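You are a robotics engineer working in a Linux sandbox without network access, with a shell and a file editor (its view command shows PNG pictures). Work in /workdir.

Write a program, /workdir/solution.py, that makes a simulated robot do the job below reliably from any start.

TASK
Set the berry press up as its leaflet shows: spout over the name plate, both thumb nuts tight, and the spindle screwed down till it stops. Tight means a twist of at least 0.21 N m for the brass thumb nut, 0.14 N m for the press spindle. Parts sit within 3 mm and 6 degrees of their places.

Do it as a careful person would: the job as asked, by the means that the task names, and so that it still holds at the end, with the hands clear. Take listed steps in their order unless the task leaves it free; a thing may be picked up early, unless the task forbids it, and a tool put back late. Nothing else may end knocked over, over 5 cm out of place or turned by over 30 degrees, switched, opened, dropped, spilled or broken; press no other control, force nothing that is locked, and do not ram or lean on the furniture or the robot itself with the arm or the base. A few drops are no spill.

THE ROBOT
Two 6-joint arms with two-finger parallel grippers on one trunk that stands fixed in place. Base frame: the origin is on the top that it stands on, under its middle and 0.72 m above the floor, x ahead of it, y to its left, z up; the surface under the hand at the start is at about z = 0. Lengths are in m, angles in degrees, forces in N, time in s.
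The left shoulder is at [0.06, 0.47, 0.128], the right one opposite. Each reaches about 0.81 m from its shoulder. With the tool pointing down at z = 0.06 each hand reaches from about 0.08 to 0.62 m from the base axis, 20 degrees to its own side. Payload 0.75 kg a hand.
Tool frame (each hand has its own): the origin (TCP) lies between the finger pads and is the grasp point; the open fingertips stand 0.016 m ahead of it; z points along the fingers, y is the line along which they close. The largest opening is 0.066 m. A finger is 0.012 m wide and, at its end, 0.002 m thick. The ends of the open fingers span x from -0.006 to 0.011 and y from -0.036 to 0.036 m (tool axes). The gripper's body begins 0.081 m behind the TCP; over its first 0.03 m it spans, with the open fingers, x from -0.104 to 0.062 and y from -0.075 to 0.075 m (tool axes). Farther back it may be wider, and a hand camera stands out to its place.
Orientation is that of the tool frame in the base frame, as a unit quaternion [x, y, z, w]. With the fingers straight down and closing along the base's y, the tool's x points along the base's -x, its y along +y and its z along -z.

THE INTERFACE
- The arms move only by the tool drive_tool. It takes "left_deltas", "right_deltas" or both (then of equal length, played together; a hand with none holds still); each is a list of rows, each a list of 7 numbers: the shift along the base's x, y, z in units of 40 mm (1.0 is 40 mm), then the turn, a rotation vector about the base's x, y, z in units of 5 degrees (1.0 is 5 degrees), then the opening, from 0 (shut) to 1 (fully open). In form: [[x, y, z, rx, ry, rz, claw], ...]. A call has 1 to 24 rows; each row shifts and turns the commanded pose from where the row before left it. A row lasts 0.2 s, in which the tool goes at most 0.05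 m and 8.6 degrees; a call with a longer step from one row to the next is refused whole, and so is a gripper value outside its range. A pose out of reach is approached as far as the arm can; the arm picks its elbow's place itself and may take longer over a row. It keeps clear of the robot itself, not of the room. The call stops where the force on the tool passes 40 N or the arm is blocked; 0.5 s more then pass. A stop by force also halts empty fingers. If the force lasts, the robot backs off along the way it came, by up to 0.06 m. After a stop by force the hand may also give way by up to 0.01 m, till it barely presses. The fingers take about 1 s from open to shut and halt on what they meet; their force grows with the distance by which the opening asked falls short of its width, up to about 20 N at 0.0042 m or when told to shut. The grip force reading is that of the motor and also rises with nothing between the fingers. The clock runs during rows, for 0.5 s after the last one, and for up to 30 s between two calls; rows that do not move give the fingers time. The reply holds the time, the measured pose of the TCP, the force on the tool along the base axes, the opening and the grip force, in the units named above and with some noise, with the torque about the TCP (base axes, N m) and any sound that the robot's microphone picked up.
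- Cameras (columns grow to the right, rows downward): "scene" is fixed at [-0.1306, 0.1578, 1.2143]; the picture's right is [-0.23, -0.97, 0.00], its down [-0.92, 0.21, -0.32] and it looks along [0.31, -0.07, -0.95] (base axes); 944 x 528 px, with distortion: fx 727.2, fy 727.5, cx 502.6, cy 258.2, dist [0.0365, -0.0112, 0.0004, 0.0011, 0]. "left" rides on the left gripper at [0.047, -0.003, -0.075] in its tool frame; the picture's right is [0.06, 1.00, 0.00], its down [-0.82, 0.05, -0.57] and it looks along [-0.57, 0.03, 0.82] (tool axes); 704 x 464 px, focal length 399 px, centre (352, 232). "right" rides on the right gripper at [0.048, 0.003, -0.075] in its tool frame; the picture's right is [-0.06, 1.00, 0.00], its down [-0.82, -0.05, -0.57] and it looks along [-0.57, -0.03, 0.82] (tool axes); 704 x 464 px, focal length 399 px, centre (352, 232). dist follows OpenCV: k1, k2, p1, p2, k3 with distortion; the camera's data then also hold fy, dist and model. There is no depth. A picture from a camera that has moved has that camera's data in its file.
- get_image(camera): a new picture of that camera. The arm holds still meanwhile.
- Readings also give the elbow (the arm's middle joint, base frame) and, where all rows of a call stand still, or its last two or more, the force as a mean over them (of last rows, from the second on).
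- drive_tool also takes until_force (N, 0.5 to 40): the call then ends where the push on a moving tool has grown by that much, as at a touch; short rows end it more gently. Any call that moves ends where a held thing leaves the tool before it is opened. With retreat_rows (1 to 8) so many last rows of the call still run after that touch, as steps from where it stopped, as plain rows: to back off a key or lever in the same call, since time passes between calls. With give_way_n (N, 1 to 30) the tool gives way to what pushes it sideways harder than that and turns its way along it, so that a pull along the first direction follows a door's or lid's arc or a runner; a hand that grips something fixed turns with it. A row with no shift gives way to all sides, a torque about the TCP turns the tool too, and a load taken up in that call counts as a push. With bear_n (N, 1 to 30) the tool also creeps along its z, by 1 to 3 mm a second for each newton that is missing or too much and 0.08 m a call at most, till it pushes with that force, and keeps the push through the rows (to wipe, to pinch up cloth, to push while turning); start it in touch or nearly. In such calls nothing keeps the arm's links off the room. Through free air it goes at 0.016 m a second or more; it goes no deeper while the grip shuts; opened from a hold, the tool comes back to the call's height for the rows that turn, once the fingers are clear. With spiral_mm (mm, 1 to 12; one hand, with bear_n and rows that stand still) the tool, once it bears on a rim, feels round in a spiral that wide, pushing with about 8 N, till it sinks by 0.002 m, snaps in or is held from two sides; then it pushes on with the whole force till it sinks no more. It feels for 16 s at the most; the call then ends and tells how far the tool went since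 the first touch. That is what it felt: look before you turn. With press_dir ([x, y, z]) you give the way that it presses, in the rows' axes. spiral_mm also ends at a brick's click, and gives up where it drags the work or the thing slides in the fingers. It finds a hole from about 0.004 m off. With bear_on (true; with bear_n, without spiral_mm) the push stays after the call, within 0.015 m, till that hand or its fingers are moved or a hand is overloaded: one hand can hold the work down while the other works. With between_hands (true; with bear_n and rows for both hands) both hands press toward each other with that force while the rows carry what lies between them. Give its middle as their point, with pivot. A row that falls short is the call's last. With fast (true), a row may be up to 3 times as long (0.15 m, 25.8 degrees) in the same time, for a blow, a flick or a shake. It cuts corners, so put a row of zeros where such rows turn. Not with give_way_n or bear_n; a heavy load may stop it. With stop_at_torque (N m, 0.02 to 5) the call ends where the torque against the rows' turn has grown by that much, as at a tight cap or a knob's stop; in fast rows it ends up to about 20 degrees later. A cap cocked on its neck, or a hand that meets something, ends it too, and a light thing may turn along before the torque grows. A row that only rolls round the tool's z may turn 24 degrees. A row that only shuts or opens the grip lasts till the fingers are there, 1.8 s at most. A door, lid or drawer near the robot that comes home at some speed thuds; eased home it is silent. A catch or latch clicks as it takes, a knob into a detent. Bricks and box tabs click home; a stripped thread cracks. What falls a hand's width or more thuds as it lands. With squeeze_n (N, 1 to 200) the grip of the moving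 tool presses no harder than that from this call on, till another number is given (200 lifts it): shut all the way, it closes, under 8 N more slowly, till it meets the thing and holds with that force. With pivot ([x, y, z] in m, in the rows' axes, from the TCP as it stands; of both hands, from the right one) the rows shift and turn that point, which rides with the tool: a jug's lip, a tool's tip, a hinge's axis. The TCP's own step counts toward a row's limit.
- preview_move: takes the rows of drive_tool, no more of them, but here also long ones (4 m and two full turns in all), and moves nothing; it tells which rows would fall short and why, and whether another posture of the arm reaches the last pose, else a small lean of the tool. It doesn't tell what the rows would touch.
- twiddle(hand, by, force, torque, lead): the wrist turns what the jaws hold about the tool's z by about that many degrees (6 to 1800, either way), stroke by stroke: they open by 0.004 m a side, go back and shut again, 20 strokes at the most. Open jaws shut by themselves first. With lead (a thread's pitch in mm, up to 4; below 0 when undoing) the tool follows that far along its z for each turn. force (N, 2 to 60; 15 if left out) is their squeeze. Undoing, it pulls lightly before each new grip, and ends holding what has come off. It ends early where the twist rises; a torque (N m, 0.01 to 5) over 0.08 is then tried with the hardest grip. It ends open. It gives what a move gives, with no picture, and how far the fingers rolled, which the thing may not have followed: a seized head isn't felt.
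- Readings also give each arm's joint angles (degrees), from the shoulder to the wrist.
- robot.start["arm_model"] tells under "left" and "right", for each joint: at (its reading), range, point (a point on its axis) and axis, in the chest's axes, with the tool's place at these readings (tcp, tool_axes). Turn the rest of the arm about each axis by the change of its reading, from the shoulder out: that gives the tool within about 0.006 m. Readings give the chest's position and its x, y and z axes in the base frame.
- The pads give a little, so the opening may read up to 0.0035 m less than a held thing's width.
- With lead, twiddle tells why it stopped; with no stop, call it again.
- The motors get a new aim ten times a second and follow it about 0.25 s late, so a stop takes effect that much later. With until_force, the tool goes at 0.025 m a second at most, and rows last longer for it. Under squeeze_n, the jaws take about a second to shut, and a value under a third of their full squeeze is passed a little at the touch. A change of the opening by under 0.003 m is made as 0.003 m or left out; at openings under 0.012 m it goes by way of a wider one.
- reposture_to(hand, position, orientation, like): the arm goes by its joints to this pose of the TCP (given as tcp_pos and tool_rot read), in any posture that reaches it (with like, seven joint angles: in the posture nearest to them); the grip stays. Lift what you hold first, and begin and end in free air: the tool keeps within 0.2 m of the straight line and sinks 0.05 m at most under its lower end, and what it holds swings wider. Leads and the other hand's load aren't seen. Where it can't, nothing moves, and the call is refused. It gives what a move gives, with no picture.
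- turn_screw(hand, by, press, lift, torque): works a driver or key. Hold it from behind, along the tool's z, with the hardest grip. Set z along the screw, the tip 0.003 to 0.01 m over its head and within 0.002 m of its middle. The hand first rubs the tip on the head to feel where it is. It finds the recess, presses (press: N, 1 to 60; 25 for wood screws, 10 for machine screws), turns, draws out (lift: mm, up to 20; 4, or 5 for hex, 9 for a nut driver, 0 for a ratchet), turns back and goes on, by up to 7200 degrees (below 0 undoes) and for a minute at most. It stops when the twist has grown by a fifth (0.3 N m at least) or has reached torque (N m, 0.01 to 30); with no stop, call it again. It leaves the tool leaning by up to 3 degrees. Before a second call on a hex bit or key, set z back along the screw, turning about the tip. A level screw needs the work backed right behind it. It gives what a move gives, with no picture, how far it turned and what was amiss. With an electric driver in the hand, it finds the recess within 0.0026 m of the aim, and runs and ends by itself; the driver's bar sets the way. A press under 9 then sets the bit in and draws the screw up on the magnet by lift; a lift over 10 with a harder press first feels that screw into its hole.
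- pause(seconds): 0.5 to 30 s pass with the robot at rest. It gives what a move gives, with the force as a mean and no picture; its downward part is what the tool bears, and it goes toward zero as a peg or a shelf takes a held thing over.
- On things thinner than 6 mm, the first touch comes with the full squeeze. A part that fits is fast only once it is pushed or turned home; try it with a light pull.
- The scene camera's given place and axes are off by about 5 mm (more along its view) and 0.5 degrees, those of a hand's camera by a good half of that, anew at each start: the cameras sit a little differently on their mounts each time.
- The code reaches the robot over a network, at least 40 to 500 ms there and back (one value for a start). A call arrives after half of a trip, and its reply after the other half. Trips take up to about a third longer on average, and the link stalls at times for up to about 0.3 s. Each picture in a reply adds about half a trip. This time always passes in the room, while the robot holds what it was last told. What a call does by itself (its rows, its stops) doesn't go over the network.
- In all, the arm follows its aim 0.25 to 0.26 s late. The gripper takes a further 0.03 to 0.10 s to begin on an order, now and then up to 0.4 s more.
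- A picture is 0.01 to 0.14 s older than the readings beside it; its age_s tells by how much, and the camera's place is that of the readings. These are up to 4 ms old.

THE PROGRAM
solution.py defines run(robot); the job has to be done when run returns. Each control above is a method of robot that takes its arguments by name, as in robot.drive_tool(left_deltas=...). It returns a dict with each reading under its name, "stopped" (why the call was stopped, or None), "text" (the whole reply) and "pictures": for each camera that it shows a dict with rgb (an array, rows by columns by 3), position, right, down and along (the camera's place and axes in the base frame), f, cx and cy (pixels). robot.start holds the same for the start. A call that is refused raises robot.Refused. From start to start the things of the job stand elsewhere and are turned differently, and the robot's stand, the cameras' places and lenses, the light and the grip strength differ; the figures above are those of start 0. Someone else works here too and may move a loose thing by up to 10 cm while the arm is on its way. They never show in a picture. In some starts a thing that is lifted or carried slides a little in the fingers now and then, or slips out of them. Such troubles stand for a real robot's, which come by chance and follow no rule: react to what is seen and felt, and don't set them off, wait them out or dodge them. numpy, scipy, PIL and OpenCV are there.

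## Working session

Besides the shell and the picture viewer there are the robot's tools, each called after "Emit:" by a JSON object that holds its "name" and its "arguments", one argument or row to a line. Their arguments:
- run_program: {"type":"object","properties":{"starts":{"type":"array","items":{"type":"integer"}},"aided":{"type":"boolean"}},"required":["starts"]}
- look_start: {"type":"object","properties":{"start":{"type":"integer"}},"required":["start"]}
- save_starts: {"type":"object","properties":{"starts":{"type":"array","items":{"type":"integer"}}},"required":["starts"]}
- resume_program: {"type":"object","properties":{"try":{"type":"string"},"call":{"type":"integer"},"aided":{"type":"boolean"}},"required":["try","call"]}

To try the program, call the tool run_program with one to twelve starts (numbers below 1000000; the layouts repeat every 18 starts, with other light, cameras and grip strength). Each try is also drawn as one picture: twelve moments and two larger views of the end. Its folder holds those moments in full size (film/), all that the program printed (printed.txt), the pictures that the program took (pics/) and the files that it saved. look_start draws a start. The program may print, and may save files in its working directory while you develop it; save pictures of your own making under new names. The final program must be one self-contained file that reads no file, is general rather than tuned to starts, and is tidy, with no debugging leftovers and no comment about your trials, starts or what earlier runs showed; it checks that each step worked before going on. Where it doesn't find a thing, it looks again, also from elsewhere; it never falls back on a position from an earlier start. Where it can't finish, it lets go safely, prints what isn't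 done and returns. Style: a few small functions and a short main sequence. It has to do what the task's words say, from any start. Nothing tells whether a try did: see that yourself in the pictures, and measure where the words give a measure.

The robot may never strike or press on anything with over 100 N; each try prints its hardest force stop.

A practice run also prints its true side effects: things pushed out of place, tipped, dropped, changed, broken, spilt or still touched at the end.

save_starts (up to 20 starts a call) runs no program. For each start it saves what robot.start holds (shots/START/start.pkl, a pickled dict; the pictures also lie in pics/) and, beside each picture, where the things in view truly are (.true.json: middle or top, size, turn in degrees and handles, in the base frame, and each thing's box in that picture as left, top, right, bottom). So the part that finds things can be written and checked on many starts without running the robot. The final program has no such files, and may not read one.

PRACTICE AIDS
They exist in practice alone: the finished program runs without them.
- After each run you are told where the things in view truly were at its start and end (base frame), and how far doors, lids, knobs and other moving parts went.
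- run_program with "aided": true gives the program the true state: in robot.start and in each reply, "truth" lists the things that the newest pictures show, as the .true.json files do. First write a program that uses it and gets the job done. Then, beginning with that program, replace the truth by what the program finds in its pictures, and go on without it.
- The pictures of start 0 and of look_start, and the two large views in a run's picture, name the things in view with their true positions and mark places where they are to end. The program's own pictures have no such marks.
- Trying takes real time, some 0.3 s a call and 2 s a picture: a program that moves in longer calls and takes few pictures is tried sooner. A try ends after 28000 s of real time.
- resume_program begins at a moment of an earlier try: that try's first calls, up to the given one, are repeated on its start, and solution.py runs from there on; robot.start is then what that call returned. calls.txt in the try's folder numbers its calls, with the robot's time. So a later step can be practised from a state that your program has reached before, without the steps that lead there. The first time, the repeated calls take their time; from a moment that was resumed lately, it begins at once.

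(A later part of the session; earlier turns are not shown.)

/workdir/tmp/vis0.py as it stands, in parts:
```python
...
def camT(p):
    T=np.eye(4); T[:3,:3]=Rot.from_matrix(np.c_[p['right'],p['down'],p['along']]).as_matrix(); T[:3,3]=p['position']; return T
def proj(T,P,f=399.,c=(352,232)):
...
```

View /workdir/tmp/m.png

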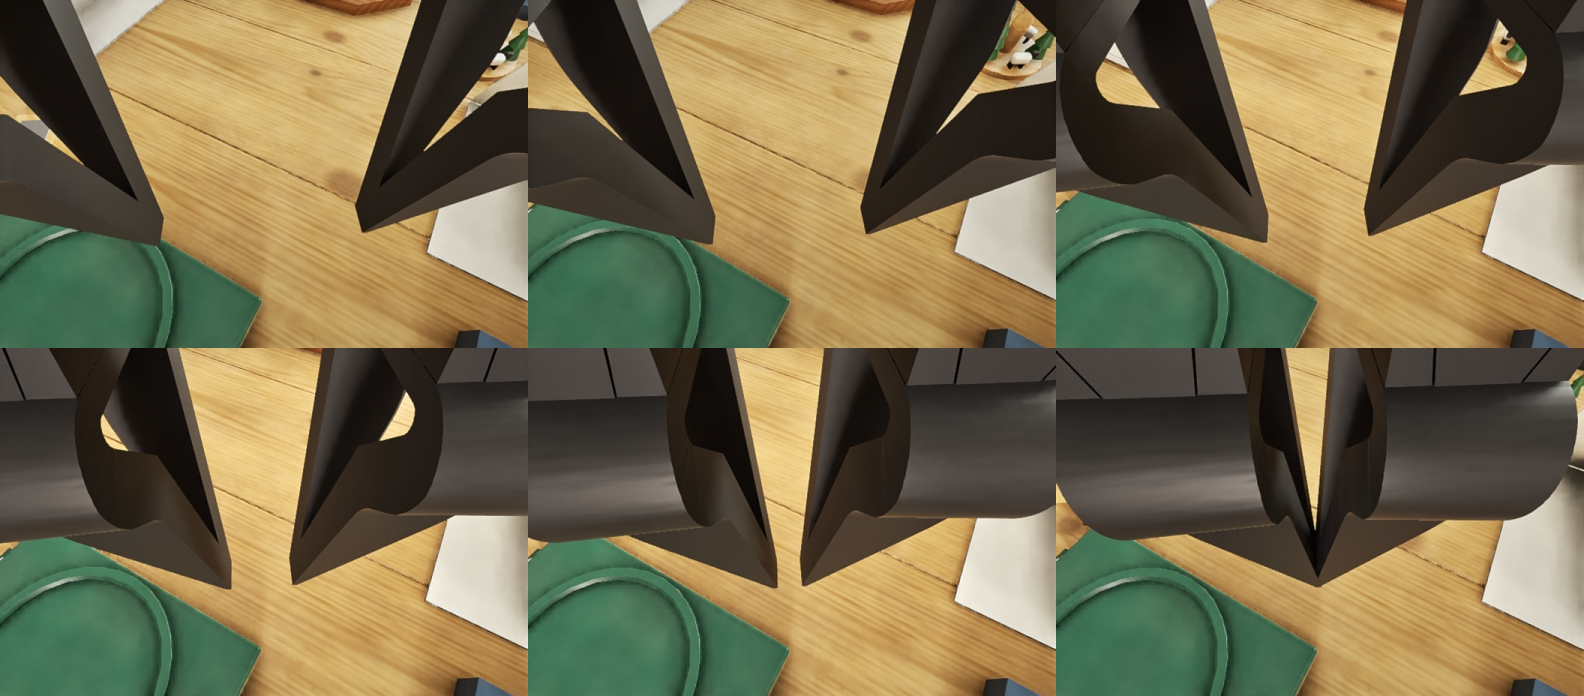

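```bash
cd /workdir; mkdir -p src
cat > src/a_geom.py <<'E'
"""Sets up the berry press: pan, drum, plate, block, columns, yoke, thumb nuts, spindle.

The arms' readings are off by degrees, so both arms are first calibrated on pictures of the press
base. Each part is then found, picked, measured in the hand by both hand cameras, and lowered home.
Poses are 4 x 4 matrices; lengths are in m and angles in rad unless a name says otherwise.
"""
import itertools

import cv2
import numpy as np
from numpy.linalg import inv, norm
from scipy.ndimage import gaussian_filter1d
from scipy.spatial.transform import Rotation

DEG = np.pi / 180


class Trouble(Exception):
    """A step that did not work."""


# ---------------------------------------------------------------- geometry

def frame(shift=(0, 0, 0), turn=(0, 0, 0)):
    pose = np.eye(4)
    pose[:3, :3] = cv2.Rodrigues(np.array(turn, float))[0]
    pose[:3, 3] = shift
    return pose


def spin(yaw):
    return frame(turn=(0, 0, yaw))


def twist(pose):
    return np.r_[pose[:3, 3], Rotation.from_matrix(pose[:3, :3]).as_rotvec()]


def carry(pose, points):
    return np.asarray(points) @ pose[:3, :3].T + pose[:3, 3]


def raised(pose, height):
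    return frame((0, 0, height)) @ pose


def heading(pose):
    """Turn about the vertical, read off the y axis, which a leaning tool keeps level."""
    return np.arctan2(-pose[0, 1], pose[1, 1])


def tilt(pose):
    return np.arccos(np.clip(pose[2, 2], -1, 1))


def wrap(angle, period=2 * np.pi):
    return (angle + period / 2) % period - period / 2


def tool(position, yaw, lean=0.0):
    """A tool pose with the fingers down, their tips swung ahead by lean."""
    return frame(position, (0, 0, yaw)) @ frame(turn=(0, np.pi - lean, 0))


def corners(*spans):
    return np.array(list(itertools.product(*spans)), float)


def solve(residuals, start, spread, noise, rounds=4):
    """Robust least squares; spread is how far each unknown is expected to lie from zero."""
    x = np.array(start, float)
    for _ in range(rounds):
        r = residuals(x) / noise
        slope = np.array([(residuals(x + step) / noise - r) / 1e-3 for step in np.diag(spread) * 1e-3])
        weighted = slope / (1 + r ** 2)
        x -= spread * np.linalg.solve(weighted @ slope.T + np.eye(len(x)), weighted @ r + x / spread)
    return x


E
cat > src/b_arm.py <<'E'
# ---------------------------------------------------------------- arms

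OPENING = 0.066
TIP = 0.016
JOINT_LOW = np.array([-170, -88, 12, -170, 10, -168]) * DEG
JOINT_HIGH = np.array([170, 78, 160, 170, 123, 168]) * DEG


def finger_hulls(width):
    """Convex pieces of both fingers at this opening, in the tool frame."""
    hulls = []
    for side in (-1, 1):
        y = side * (width / 2 + np.array([0, 0.003, 0.02, 0.045]))
        hulls.append(np.r_[corners((-0.007, 0.007), y[:2], [TIP]), corners((-0.025, 0.025), y[[0, 2]], [-0.048])])
        hulls.append(corners((-0.027, 0.027), y[[0, 3]], (-0.052, -0.075)))
    return hulls


class Arm:
    """One arm, driven in true coordinates: the readings corrected by the calibrated joint offsets."""

    def __init__(self, robot, side):
        self.robot, self.side = robot, side
        model = robot.start["arm_model"][side]
        shoulder, elbow, wrist = np.array(model["point"])[[1, 3, 5]]
        self.shoulder = shoulder + robot.start["chest position"]
        self.links = norm([elbow - shoulder, wrist - elbow, model["tcp"] - wrist], axis=1)
        self.offsets, self.mount = np.zeros(6), np.eye(4)
        self.band = np.array([0.15, 0.75, 0.4, 0.18, 0.18, 0.22]) * DEG  # half of each joint's dead band
        self.play = np.zeros(6)  # where in that band each command lies
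        self.claw = 1.0
        self.note(robot.start)
        self.lens = inv(self.reading) @ camera_pose(robot.start["pictures"][side])

    def forward(self, q):
        upper, fore, hand = self.links
        return (frame(self.shoulder, (0, 0, q[0])) @ frame(turn=(0, q[1], 0)) @ frame((0, 0, upper), (0, q[2], 0))
                @ frame((0, 0, fore), (0, 0, q[3])) @ frame(turn=(0, q[4], 0)) @ frame((0, 0, hand), (0, 0, q[5])))

    def joints(self, pose):
        upper, fore, hand = self.links
        wrist = pose[:3, 3] - hand * pose[:3, 2] - self.shoulder
        bend = np.arccos(np.clip((wrist @ wrist - upper ** 2 - fore ** 2) / (2 * upper * fore), -1, 1))
        swing = np.arctan2(wrist[1], wrist[0])
        rise = np.arctan2(norm(wrist[:2]), wrist[2]) - np.arctan2(fore * np.sin(bend), upper + fore * np.cos(bend))
        rest = (spin(swing) @ frame(turn=(0, rise + bend, 0)))[:3, :3].T @ pose[:3, :3]
        return np.array([swing, rise, bend, np.arctan2(rest[1, 2], rest[0, 2]),
                         np.arccos(np.clip(rest[2, 2], -1, 1)), np.arctan2(rest[2, 1], -rest[2, 0])])

    def room(self, pose):
        """How far the nearest joint would be from its limit at this pose."""
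        q = self.joints(pose) - self.offsets
        return min((q - JOINT_LOW).min(), (JOINT_HIGH - q).min())

    def azimuth(self, point):
        return np.arctan2(point[1] - self.shoulder[1], point[0] - self.shoulder[0])

    @property
    def pose(self):
        return self.forward(self.q + self.offsets)

    def note(self, reply):
        self.reply = reply
        self.reading = frame(reply[self.side + "_tcp_pos"], Rotation.from_quat(reply[self.side + "_tool_rot"]).as_rotvec())
        self.q = self.joints(self.reading)
        self.width = reply[self.side + "_width"]

    def path(self, start, goal, shares):
        """Poses on the straight line, turning the way round that the wrist allows."""
        yaws = [self.azimuth(p[:3, 3]) + wrap(heading(p) - self.azimuth(p[:3, 3])) for p in (start, goal)]
        first, last = spin(-yaws[0]) @ start, spin(-yaws[1]) @ goal
        swing = twist(last @ inv(first))[3:]
        poses = [spin(yaws[0] + s * (yaws[1] - yaws[0])) @ frame(turn=s * swing) @ first for s in shares]
        for s, pose in zip(shares, poses):
            pose[:3, 3] = start[:3, 3] + s * (goal[:3, 3] - start[:3, 3])
        return poses

    def row(self, shift=(0, 0, 0), turn=(0, 0, 0)):
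        return [float(v) for v in (*np.divide(shift, 0.04), *np.divide(turn, 5 * DEG), self.claw)]

    def drive(self, rows, **options):
        for first in range(0, len(rows), 24):
            self.note(self.robot.drive_tool(**{self.side + "_deltas": rows[first:first + 24]}, **options))
            if self.reply["stopped"]:
                break
        return self.reply["stopped"]

    def step(self, goal, pace=0.03, **options):
        """One go at a pose; each joint that has to move is aimed beyond it by its dead band."""
        q, wanted = self.q, self.joints(goal) - self.offsets
        way = np.sign(wanted - q)
        if abs(wanted - q).max() > 5 * DEG:
            way = np.sign(wanted + self.offsets - self.joints(self.path(self.pose, goal, [0.85])[0]))
        lead = way * np.maximum(self.band, way * self.play)
        aim = np.where(abs(wanted - q) > 0.05 * DEG, wanted + lead, q + self.play)
        start, end = self.forward(q + self.play), self.forward(aim)
        turn = sum(norm(twist(b @ inv(a))[3:]) for a, b in itertools.pairwise(self.path(start, end, (0, 0.5, 1))))
        count = int(max(norm(end[:3, 3] - start[:3, 3]) / pace, turn / (6 * DEG))) + 1
        even = np.linspace(0, 1, count + 1)
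        poses = self.path(start, end, even - 0.3 * np.sin(2 * np.pi * even) / (2 * np.pi))
        rows = [self.row(b[:3, 3] - a[:3, 3], twist(b @ inv(a))[3:]) for a, b in itertools.pairwise(poses)]
        stopped = self.drive(rows + [self.row()] * (count > 2), **options)
        moved = self.q - q
        self.play = np.clip(aim - self.q, -2.5 * self.band, 2.5 * self.band)
        slid = (abs(moved) > 0.12 * DEG) & (moved * way > 0) | (abs(moved) > 2 * DEG)
        self.play[slid] = (way * self.band)[slid]
        return stopped

    def miss(self, goal, point=(0, 0, 0)):
        """What a point of the tool frame lacks of its place at the goal."""
        return carry(goal, point) - carry(self.pose, point)

    def move(self, goal, within=0.012, point=(0, 0, 0), tries=4, pace=0.03):
        for _ in range(tries):
            if self.step(goal, pace):
                raise Trouble(f"the {self.side} arm was stopped: {self.reply['stopped']}")
            if norm(self.miss(goal, point) * (1, 1, 0.6)) < within and norm(twist(goal @ inv(self.pose))[3:]) < within * 8:
                return True
        return False

    def grip(self, width, **options):
        self.claw = min(width / OPENING, 1.0)
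        self.drive([self.row()] * 3, **options)

    def camera(self, picture):
        """The true pose of the camera that took this picture."""
        read = camera_pose(picture) @ inv(self.lens)
        return self.forward(self.joints(read) + self.offsets) @ self.lens @ self.mount

    def look(self):
        picture = self.robot.get_image(camera=self.side)["pictures"][self.side]
        view = View(picture, self.camera(picture))
        view.hide(carry(view.pose @ inv(self.lens @ self.mount), hull) for hull in finger_hulls(self.width))
        return view

    def facing(self, target, yaw, lean, distance):
        """The tool pose that puts the target between the fingers in the picture, so far from the camera."""
        eye = tool((0, 0, 0), yaw, lean) @ self.lens
        return tool(target - eye[:3, 3] - distance * carry(eye, (0, -0.05, 1)) + distance * eye[:3, 3], yaw, lean)


E
cat > src/c_vision.py <<'E'
# ---------------------------------------------------------------- pictures

def camera_pose(picture):
    axes = np.c_[picture["right"], picture["down"], picture["along"]]
    return frame(picture["position"], Rotation.from_matrix(axes).as_rotvec())


class View:
    """A picture with its camera's pose. Colours are relative to the table's wood, hidden pixels are NaN."""

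    def __init__(self, picture, pose=None):
        self.picture = picture
        self.pose = camera_pose(picture) if pose is None else pose
        rgb = picture["rgb"].astype(np.float32) + 4
        some = rgb[::4, ::4].reshape(-1, 3)
        red, green, blue = some.T
        woody = (red > 90) & (green > 0.68 * red) & (green < 0.97 * red) & (blue < 0.82 * green) & (blue > 0.35 * green)
        self.rgb = rgb / np.median(some[woody] if woody.sum() > 100 else some, axis=0)

    def project(self, points, pose=None):
        pose, picture = self.pose if pose is None else pose, self.picture
        local = (points - pose[:3, 3]) @ pose[:3, :3]
        flat = local[..., :2] / np.maximum(local[..., 2:], 0.004)
        if picture.get("dist") is not None:
            square = np.minimum((flat ** 2).sum(-1, keepdims=True), 1)
            flat = flat * (1 + picture["dist"][0] * square + picture["dist"][1] * square ** 2)
        return flat * picture["f"] + (picture["cx"] - 0.5, picture["cy"] - 0.5)

    def hide(self, hulls):
        mask = np.zeros(self.rgb.shape[:2], np.uint8)
        for hull in hulls:
            cv2.fillConvexPoly(mask, cv2.convexHull(self.project(hull).round().astype(np.int32)), 1)
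        self.rgb = np.where(cv2.dilate(mask, np.ones((5, 5)))[..., None], np.float32("nan"), self.rgb)
        return self

    def sample(self, pixels):
        u, v = np.clip(pixels, -9, 9999).astype(np.float32).transpose(2, 0, 1)
        return cv2.remap(self.rgb, u, v, cv2.INTER_LINEAR, borderValue=(np.nan,) * 3)


# An edge is a row of nine: its point, its direction, and the colour weights in which the side to its
# left, as the camera sees it, is higher. Weights of zero stand for any change of colour.
ANY, LIGHT, DARK = (0, 0, 0), (0.35, 0.35, 0.35), (-0.35, -0.35, -0.35)
GREEN, GREY, RED = (-1, 1, 0), (-0.6, 0, 0.6), (1, -1, 0)


def line(start, end, count, colour=ANY):
    along = np.subtract(end, start)
    points = start + np.outer((np.arange(count) + 0.5) / count, along)
    return np.c_[points, np.tile([*along / norm(along), *colour], (count, 1))]


def arc(radius, z, count, colour=ANY, middle=0.0, half=np.pi, centre=(0, 0)):
    a = middle + half * ((2 * np.arange(count) + 1) / count - 1)
    return np.c_[centre[0] + radius * np.cos(a), centre[1] + radius * np.sin(a), np.full(count, z),
                 -np.sin(a), np.cos(a), np.tile([0, *colour], (count, 1))]


def bearing(eye, centre=(0, 0)):
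    return np.arctan2(eye[1] - centre[1], eye[0] - centre[0])


def flanks(radius, low, high, eye, count, colour=ANY, centre=(0, 0)):
    """The two outlines of an upright cylinder."""
    half = np.arccos(min(radius / norm(eye[:2] - centre), 1))
    right, left = (centre + radius * np.array([np.cos(a), np.sin(a)]) for a in bearing(eye, centre) + np.array([half, -half]))
    return np.r_[line((*right, low), (*right, high), count, colour), line((*left, high), (*left, low), count, colour)]


def prism(outline, low, high, eye, spacing, colour=ANY, inner=False):
    """The outline of an upright prism; with inner, also the top edges of the faces toward the eye."""
    edges = []
    for a, b in zip(outline, np.roll(outline, -1, axis=0)):
        count = int(norm(b - a) / spacing) + 1
        seen = (b[1] - a[1]) * (eye[0] - a[0]) > (b[0] - a[0]) * (eye[1] - a[1])
        edges.append(line((*a, low if seen else high), (*b, low if seen else high), count, colour))
        if seen and inner:
            edges.append(line((*a, high), (*b, high), count))
    return np.vstack(edges)


def contrast(view, pose, edges, reach):
    """Each edge's pixel and normal, and the strength of its colour step at offsets along that normal."""
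    pixels = view.project(carry(pose, edges[:, :3]))
    along = view.project(carry(pose, edges[:, :3] + 1e-4 * edges[:, 3:6])) - pixels
    along /= norm(along, axis=1, keepdims=True) + 1e-12
    normals = np.c_[-along[:, 1], along[:, 0]]
    offsets = np.arange(-reach - 2.5, reach + 2.6, 0.5)
    across = pixels[:, None] + offsets[:, None] * normals[:, None]
    profile = np.mean([view.sample(across + k * along[:, None]) for k in (-1, 0, 1)], axis=0)
    fall = -gaussian_filter1d(profile, 1.6, axis=1, order=1, truncate=3)[:, 5:-5]
    level = 0.4 + 0.6 * gaussian_filter1d(profile.mean(-1), 1.6, axis=1, truncate=3)[:, 5:-5]
    strength = np.where(edges[:, 6:].any(1)[:, None], (fall * edges[:, None, 6:]).sum(-1), 0.5 * norm(fall, axis=-1))
    return pixels, normals, offsets[5:-5], strength / level


def match(view, pose, edges, reach):
    """The edges found within reach (pixels): their model points, pixels and normals, and how many were in sight."""
    pixels, normals, offsets, strength = contrast(view, pose, edges, reach)
    in_sight = np.isfinite(strength[:, abs(offsets) < 1.1]).all(1)
    before, here, after = strength[:, :-2], strength[:, 1:-1], strength[:, 2:]
    peaks = np.where((here >= before) & (here > after), np.minimum(here, 0.06 + 0.1 * here), 0)
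    best = np.arange(len(edges)), np.argmax(peaks * np.exp(-0.7 * (offsets[1:-1] / reach) ** 2), axis=1)
    found = in_sight & (peaks[best] > 0.008)
    before, here, after = before[best][found], here[best][found], after[best][found]
    shift = offsets[1:-1][best[1]][found] + 0.25 * (after - before) / (2 * here - before - after)
    return edges[found, :3], pixels[found] + shift[:, None] * normals[found], normals[found], in_sight.sum()


def misfit(view, pose, matched, camera=None):
    points, pixels, normals, _ = matched
    return ((view.project(carry(pose, points), camera) - pixels) * normals).sum(1)


E
cat > src/d_parts.py <<'E'
# ---------------------------------------------------------------- the kit
# Each part's frame stands at the middle of its foot. The base's x points away from the name plate.

BASE_OUTLINE = np.array([(0.075, -0.109), (0.075, 0.109), (-0.03, 0.109), (-0.075, 0.05), (-0.075, -0.05), (-0.03, -0.109)])
BASE_TOP, ROD_TOP, ROD_Y, ROD_RADIUS = 0.0215, 0.168, 0.088, 0.0039


def rod_edges(eye):
    return np.vstack([edges for rod in ((0, ROD_Y), (0, -ROD_Y)) for edges in (
        flanks(ROD_RADIUS, ROD_TOP - 0.014, ROD_TOP - 0.003, eye, 6, GREY, rod),
        arc(0.003, ROD_TOP, 4, GREY, bearing(eye, rod) + np.pi, 0.5, rod))])


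def base_edges(eye):
    outline = prism(BASE_OUTLINE, 0, BASE_TOP, eye, 0.007, GREEN)
    name_plate = (outline[:, 0] < -0.074) & (outline[:, 2] == 0)
    return np.r_[outline[~name_plate], arc(0.0716, 0.028, 16, LIGHT, bearing(eye), 1.2), rod_edges(eye)]


GRID = np.stack(np.meshgrid(np.arange(-0.12, 0.66, 0.002), np.arange(-0.7, 0.7, 0.002), indexing="ij"), -1)


def top_view(view, z):
    """The picture's log colours laid onto the plane at height z."""
    return np.log(view.sample(view.project(np.dstack([GRID, np.full(GRID.shape[:2], z)]))))


def stamp(outline, yaw):
    half = int(norm(outline, axis=1).max() / 0.002) + 2
    cells = carry(spin(yaw), np.c_[outline, 0 * outline[:, 0]])[:, 1::-1] / 0.002 + half
    return cv2.fillPoly(np.zeros((2 * half + 1,) * 2, np.float32), [(cells * 16).round().astype(np.int32)], 1, shift=4)


def rough_base(view, yaws):
    """The base's pose from its green patch, and the share of it that showed."""
    red, green, blue = top_view(view, 0.018).transpose(2, 0, 1)
    votes = np.float32(green - red > 0.35) * (blue - green < 0.6) - (abs(green - red) < 0.15) * (abs(blue - red) < 0.3)
    found = []
    for yaw in yaws:
        mask = stamp(BASE_OUTLINE, yaw)
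        score = cv2.filter2D(votes.astype(np.float32), -1, mask / mask.sum())
        found.append((score.max(), *GRID.reshape(-1, 2)[score.argmax()], yaw))
    share, x, y, yaw = max(found)
    return frame((x, y, 0), (0, 0, yaw)), share


def calibrate(arms, views, base):
    """Fits the joint offsets, the camera mounts and the base's pose to pictures of the base."""
    spread = np.r_[0.05, 0.05, 0.2, np.tile(np.r_[np.array([1, 1, 1, 3, 3, 4]) * DEG, [0.003] * 3, [0.3 * DEG] * 3], 2)]

    def adopt(x):
        for arm, own in zip(arms, x[3:].reshape(2, 12)):
            arm.offsets, arm.mount = own[:6].copy(), frame(own[6:9], own[9:])
        for arm, view in views:
            view.pose = arm.camera(view.picture)
        return base @ frame((x[0], x[1], 0), (0, 0, x[2]))

    def residuals(x):
        pose = adopt(x)
        return np.concatenate([misfit(view, pose, found) for (_, view), found in zip(views, matches)])

    x = np.zeros(len(spread))
    seen_at = [rough_base(view, heading(base) + np.arange(-12, 13, 2) * DEG)[0] for _, view in views]
    for reach in (12, 8, 5, 3, 2.5):
        matches = [match(view, pose, base_edges(carry(inv(pose), view.pose[:3, 3])), reach)
                   for (_, view), pose in zip(views, seen_at)]
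        x = solve(residuals, x, spread, noise=reach / 4, rounds=8 if reach > 8 else 3)
        seen_at = [adopt(x)] * len(views)
    return seen_at[0], (abs(residuals(x)) < 1).sum() / sum(found[3] for found in matches)


E
cat > build.sh <<'E'
#!/bin/bash
cd /workdir; cat src/*.py "$@" > solution.py; python3 -m py_compile solution.py && echo built $(wc -l < solution.py)
E
chmod +x build.sh; mkdir -p dev
cat > tmp/t1.py <<'E'
import sys,pickle,time; sys.path.insert(0,'.')
from solution import *
np.set_printoptions(precision=4, suppress=True, linewidth=200)
class R: pass
for s in (0,1,8,15):
    r=R(); r.start=pickle.load(open(f'shots/{s}/start.pkl','rb')); D=pickle.load(open(f'runs/005_start{s}/log.pkl','rb'))
    arms=[Arm(r,'left'),Arm(r,'right')]; t=time.time()
    base,sh=rough_base(View(D['scene']),np.arange(-40,41,2)*DEG)
    for idx in ([0,3,6,8,10,13],range(15)):
        views=[]
        for a in arms:
            a.offsets=np.zeros(6); a.mount=np.eye(4)
            V=[e for e in D['log'] if e['tag']=='view' and e['side']==a.side]
            for i in idx:
                v=View(V[i]['pic'],a.camera(V[i]['pic'])); v.hide(carry(v.pose@inv(a.lens),h) for h in finger_hulls(.066)); views.append((a,v))
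        b,q=calibrate(arms,views,base)
        print(s,round(float(sh),2),twist(b)[[0,1,5]],round(q,2),round(time.time()-t,1))
        for a in arms: print('   ',(a.offsets/DEG).round(2),(twist(a.mount)[:3]*1e3).round(1),(twist(a.mount)[3:]/DEG).round(2))
D=pickle.load(open('runs/006_start8/log.pkl','rb')); ims=[]
r.start=pickle.load(open(f'shots/8/start.pkl','rb'))
for p,m in zip([D['pics'][i] for i in (0,2,4,6,8,10)],[(-.6,-.3,-4)]*3+[(-2.4,.6,0)]*3):
    a=Arm(r,p['side']); a.mount=frame(np.array(m)*1e-3); v=View(p['pic'],a.camera(p['pic'])); v.hide(carry(v.pose@inv(a.lens@a.mount),h) for h in finger_hulls(p['w']))
    im=p['pic']['rgb'][:,:,::-1].copy(); im[np.isnan(v.rgb[...,0]),0]=200; ims.append(cv2.resize(cv2.rotate(im,1),None,fx=.6,fy=.6))
cv2.imwrite('tmp/m.png',np.vstack([np.hstack(ims[:3]),np.hstack(ims[3:])]))
E
./build.sh; python3 tmp/t1.py
```

```text
built 405
0 0.98 [ 0.2465 -0.0229 -0.1015] 0.74 4.3
    [-0.97 -0.08  0.27  0.24 -1.4   4.25] [-4.4  2.6 -0.3] [-0.04 -0.05  0.03]
    [-0.23  0.33  0.24 -1.98  2.82  0.41] [ 1.9 -0.2  2.5] [-0.18 -0.03 -0.04]
0 0.98 [ 0.2452 -0.023  -0.092 ] 0.72 13.9
    [-1.08 -0.14  0.28  0.26 -1.4   3.78] [-5.1  2.8  0.2] [ 0.07 -0.09  0.02]
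    [-0.06  0.36  0.21 -2.03  2.89  0.21] [ 0.8 -0.1  2.4] [-0.2  0.  -0. ]
1 0.95 [0.2636 0.0173 0.1309] 0.8 4.4
    [ 0.25  0.13  0.28  1.28  1.8  -1.98] [ 2.2 -0.5 -4.3] [-0.37 -0.08 -0.09]
    [ 0.04 -0.21  0.2   1.61 -0.45 -0.96] [-4.7 -3.3 -1.5] [-0.28  0.13  0.13]
1 0.95 [0.264  0.0174 0.1322] 0.81 13.5
    [ 0.21  0.12  0.24  1.35  1.82 -2.1 ] [ 2.2 -0.6 -3.3] [-0.39 -0.05 -0.08]
    [-0.03 -0.16  0.16  1.63 -0.49 -1.14] [-4.4 -2.1 -1.6] [-0.11  0.09  0.1 ]
8 0.97 [ 0.2485 -0.0152 -0.1126] 0.76 4.3
    [ 1.23  0.4  -0.01 -2.54  1.39  5.6 ] [-0.6 -0.4 -5.6] [-0.23  0.02  0.06]
    [ 0.15 -0.08  0.25 -0.09 -0.01  3.94] [-2.3  1.9 -1.1] [0.16 0.26 0.23]
8 0.97 [ 0.2488 -0.0151 -0.1094] 0.77 13.4
    [ 1.24  0.43 -0.11 -2.5   1.46  5.46] [-1.6 -0.9 -5.3] [-0.27  0.12  0.14]
    [ 0.09  0.09  0.15 -0.05  0.03  3.71] [-3.1  2.  -0.8] [0.07 0.32 0.28]
15 0.93 [ 0.1894 -0.0268 -0.2164] 0.74 4.2
    [ 0.49 -0.53  0.12 -2.92 -1.17 -0.72] [ 2.1 -0.9  2.4] [-0.3  -0.43 -0.32]
    [-0.18 -0.08  0.3  -0.39  0.56  2.19] [-1.9  0.6 -0.9] [-0.37  0.19  0.17]
15 0.93 [ 0.1881 -0.0266 -0.2259] 0.74 13.6
    [ 0.43 -0.62  0.1  -3.01 -1.06 -0.17] [ 4.  -0.4  3.2] [-0.11 -0.56 -0.43]
    [-0.   -0.01  0.09 -0.42  0.71  2.93] [ 0.6  1.2 -0.3] [-0.16  0.03  0.03]
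```

View /workdir/tmp/m.png

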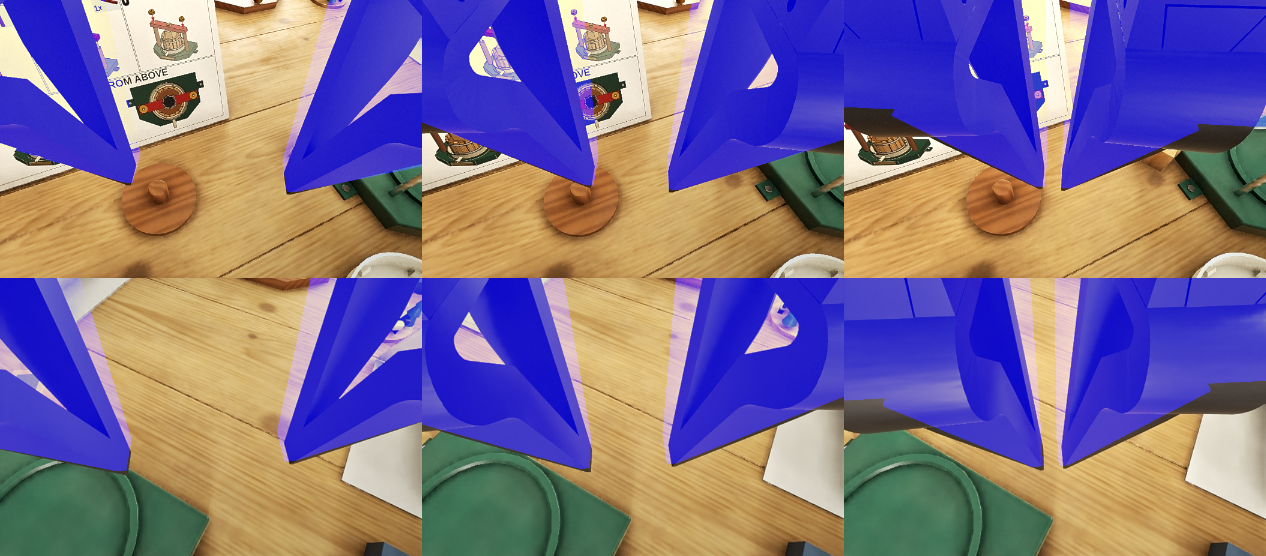

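```bash
cd /workdir; cat > tmp/t2.py <<'E'
import sys,pickle,time; sys.path.insert(0,'.')
from solution import *
np.set_printoptions(precision=2, suppress=True, linewidth=200)
class R: pass
def fe(w,g):
    out=[]
    for s in (1,-1):
        a=(g[0],s*(w/2+g[1]),g[2]); b=(g[3],s*(w/2+g[4]),-.012); c=(g[5],s*(w/2+g[6]),g[7]); d=(g[8],s*(w/2+g[9]),-.012); e=(g[0],s*(w/2+g[10]),g[2])
        for p,q,n in ((b,a,10),(e,c,5),(c,d,10)):
            p,q=np.array(p),np.array(q); p,q=p+.12*(q-p),q+.12*(p-q)
            out.append(line(p,q,n,DARK) if s<0 else line(q,p,n,DARK))
    return np.vstack(out)
g=np.array([.006,.002,.016,.015,.009,-.006,0,.016,-.014,0,0])
r=R(); G=[]
for s in range(18):
    r.start=pickle.load(open(f'shots/{s}/start.pkl','rb'))
    for side in ('left','right'):
        a=Arm(r,side); V=[(View(r.start['pictures'][side]),.066)]
        if s==8: V+=[(View(p['pic']),p['w']) for p in pickle.load(open('runs/006_start8/log.pkl','rb'))['pics'] if p['side']==side and p['w']>.015]
        G.append(dict(a=a,V=V,x=np.zeros(6),s=s))
print(np.mean([twist(k['a'].lens)[:3]*1e3 for k in G[::2]],0),np.std([twist(k['a'].lens)[:3]*1e3 for k in G[::2]],0),np.mean([twist(k['a'].lens)[:3]*1e3 for k in G[1::2]],0))
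sp=np.r_[[.003]*3,[.3*DEG]*3]
for reach in (25,18,12,8,5,3,3):
    for k in G:
        k['M']=[]
        for v,w in k['V']:
            v.pose=k['a'].lens@frame(k['x'][:3],k['x'][3:]); E=fe(w,g); m=match(v,np.eye(4),E,reach); idx=[np.argmin(norm(E[:,:3]-p,axis=1)) for p in m[0]]; k['M'].append((m,idx))
    def res(x):
        gg=g0+x[:11] if reach<25 else g; out=[]; Es={}
        for i,k in enumerate(G):
            cam=k['a'].lens@frame(x[11+6*i:14+6*i],x[14+6*i:17+6*i])
            for (v,w),(m,idx) in zip(k['V'],k['M']):
                if w not in Es: Es[w]=fe(w,gg)
                out.append(misfit(v,np.eye(4),(Es[w][idx,:3],)+m[1:],cam))
        return np.concatenate(out)
    if reach==25: g0=g.copy(); x=np.zeros(11+6*len(G))
    x=solve(res,x,np.r_[[.001,.001,.001,.004,.004,.001,.0005,.001,.004,.002,.0005],np.tile(sp,len(G))],max(reach/5,.7),3); g=g0+x[:11]
    for i,k in enumerate(G): k['x']=x[11+6*i:17+6*i]
    print(reach,g*1e3,np.median(abs(res(x))))
X=np.array([k['x'] for k in G]); print('mean',X[:,:3].mean(0)*1e3,'std',X[:,:3].std(0)*1e3)
for k in G:
    if k['s'] in(0,1,8,15): print(k['s'],k['a'].side,k['x'][:3]*1e3,k['x'][3:]/DEG)
ims=[]
for k in G[:8]:
    v,w=k['V'][0]; im=v.picture['rgb'][:,:,::-1].copy()
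    for u in v.project(fe(w,g)[:,:3]): cv2.circle(im,tuple(u.round().astype(int)),1,(255,0,255),-1)
    ims.append(cv2.rotate(im,1)[170:370,60:650])
cv2.imwrite('tmp/m.png',np.vstack([np.hstack(ims[i:i+2]) for i in (0,2,4,6)]))
E
time python3 tmp/t2.py
```

```text
[ 46.33  -2.47 -74.67] [0.2  0.18 0.2 ] [ 48.01   2.99 -74.72]
25 [  6.   2.  16.  15.   9.  -6.   0.  16. -14.   0.   0.] 5.344704408749493
18 [  7.41   2.12  17.27  15.68   8.73  -4.49  -0.01  16.93 -14.33   1.15  -0.59] 3.666445732321729
12 [  7.33   2.6   17.51  16.03   6.48  -4.34  -0.05  17.92 -15.22   1.91  -0.33] 2.5882063898878642
8 [  7.29   2.89  17.63  16.04   6.27  -4.77   0.26  18.77 -14.22   1.69  -0.2 ] 1.8109927451941432
5 [  7.35   3.    17.43  16.07   6.43  -5.05   0.34  19.08 -14.42   1.99  -0.25] 1.0181082988827708
3 [  7.49   2.71  17.37  16.17   6.27  -5.24   0.32  19.14 -15.35   2.57  -0.22] 0.5607529484310761
3 [  7.56   2.42  17.35  16.13   6.48  -5.28   0.28  19.   -15.98   2.91  -0.19] 0.49125174115349046
mean [-0.28  1.12 -0.57] std [1.66 2.   3.98]
0 left [-2.48 -2.98 -2.88] [ 0.02 -0.03  0.19]
0 right [-3.4   3.94 -7.44] [ 0.1  -0.21 -0.38]
1 left [ 2.03  1.8  -0.69] [0.08 0.13 0.67]
1 right [-3.88 -0.75  1.86] [-0.06  0.05 -0.27]
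8 left [ 0.55  0.65 -2.48] [-0.29 -0.54  0.27]
8 right [-0.95  1.05  2.48] [-0.14  0.12  0.8 ]
15 left [ 0.58  0.17 -6.53] [-0.04 -0.01  0.18]
15 right [ 2.03 -0.87  5.13] [-0.06  0.04 -0.08]
real	0m9.109s
user	0m10.853s
sys	0m0.302s
```

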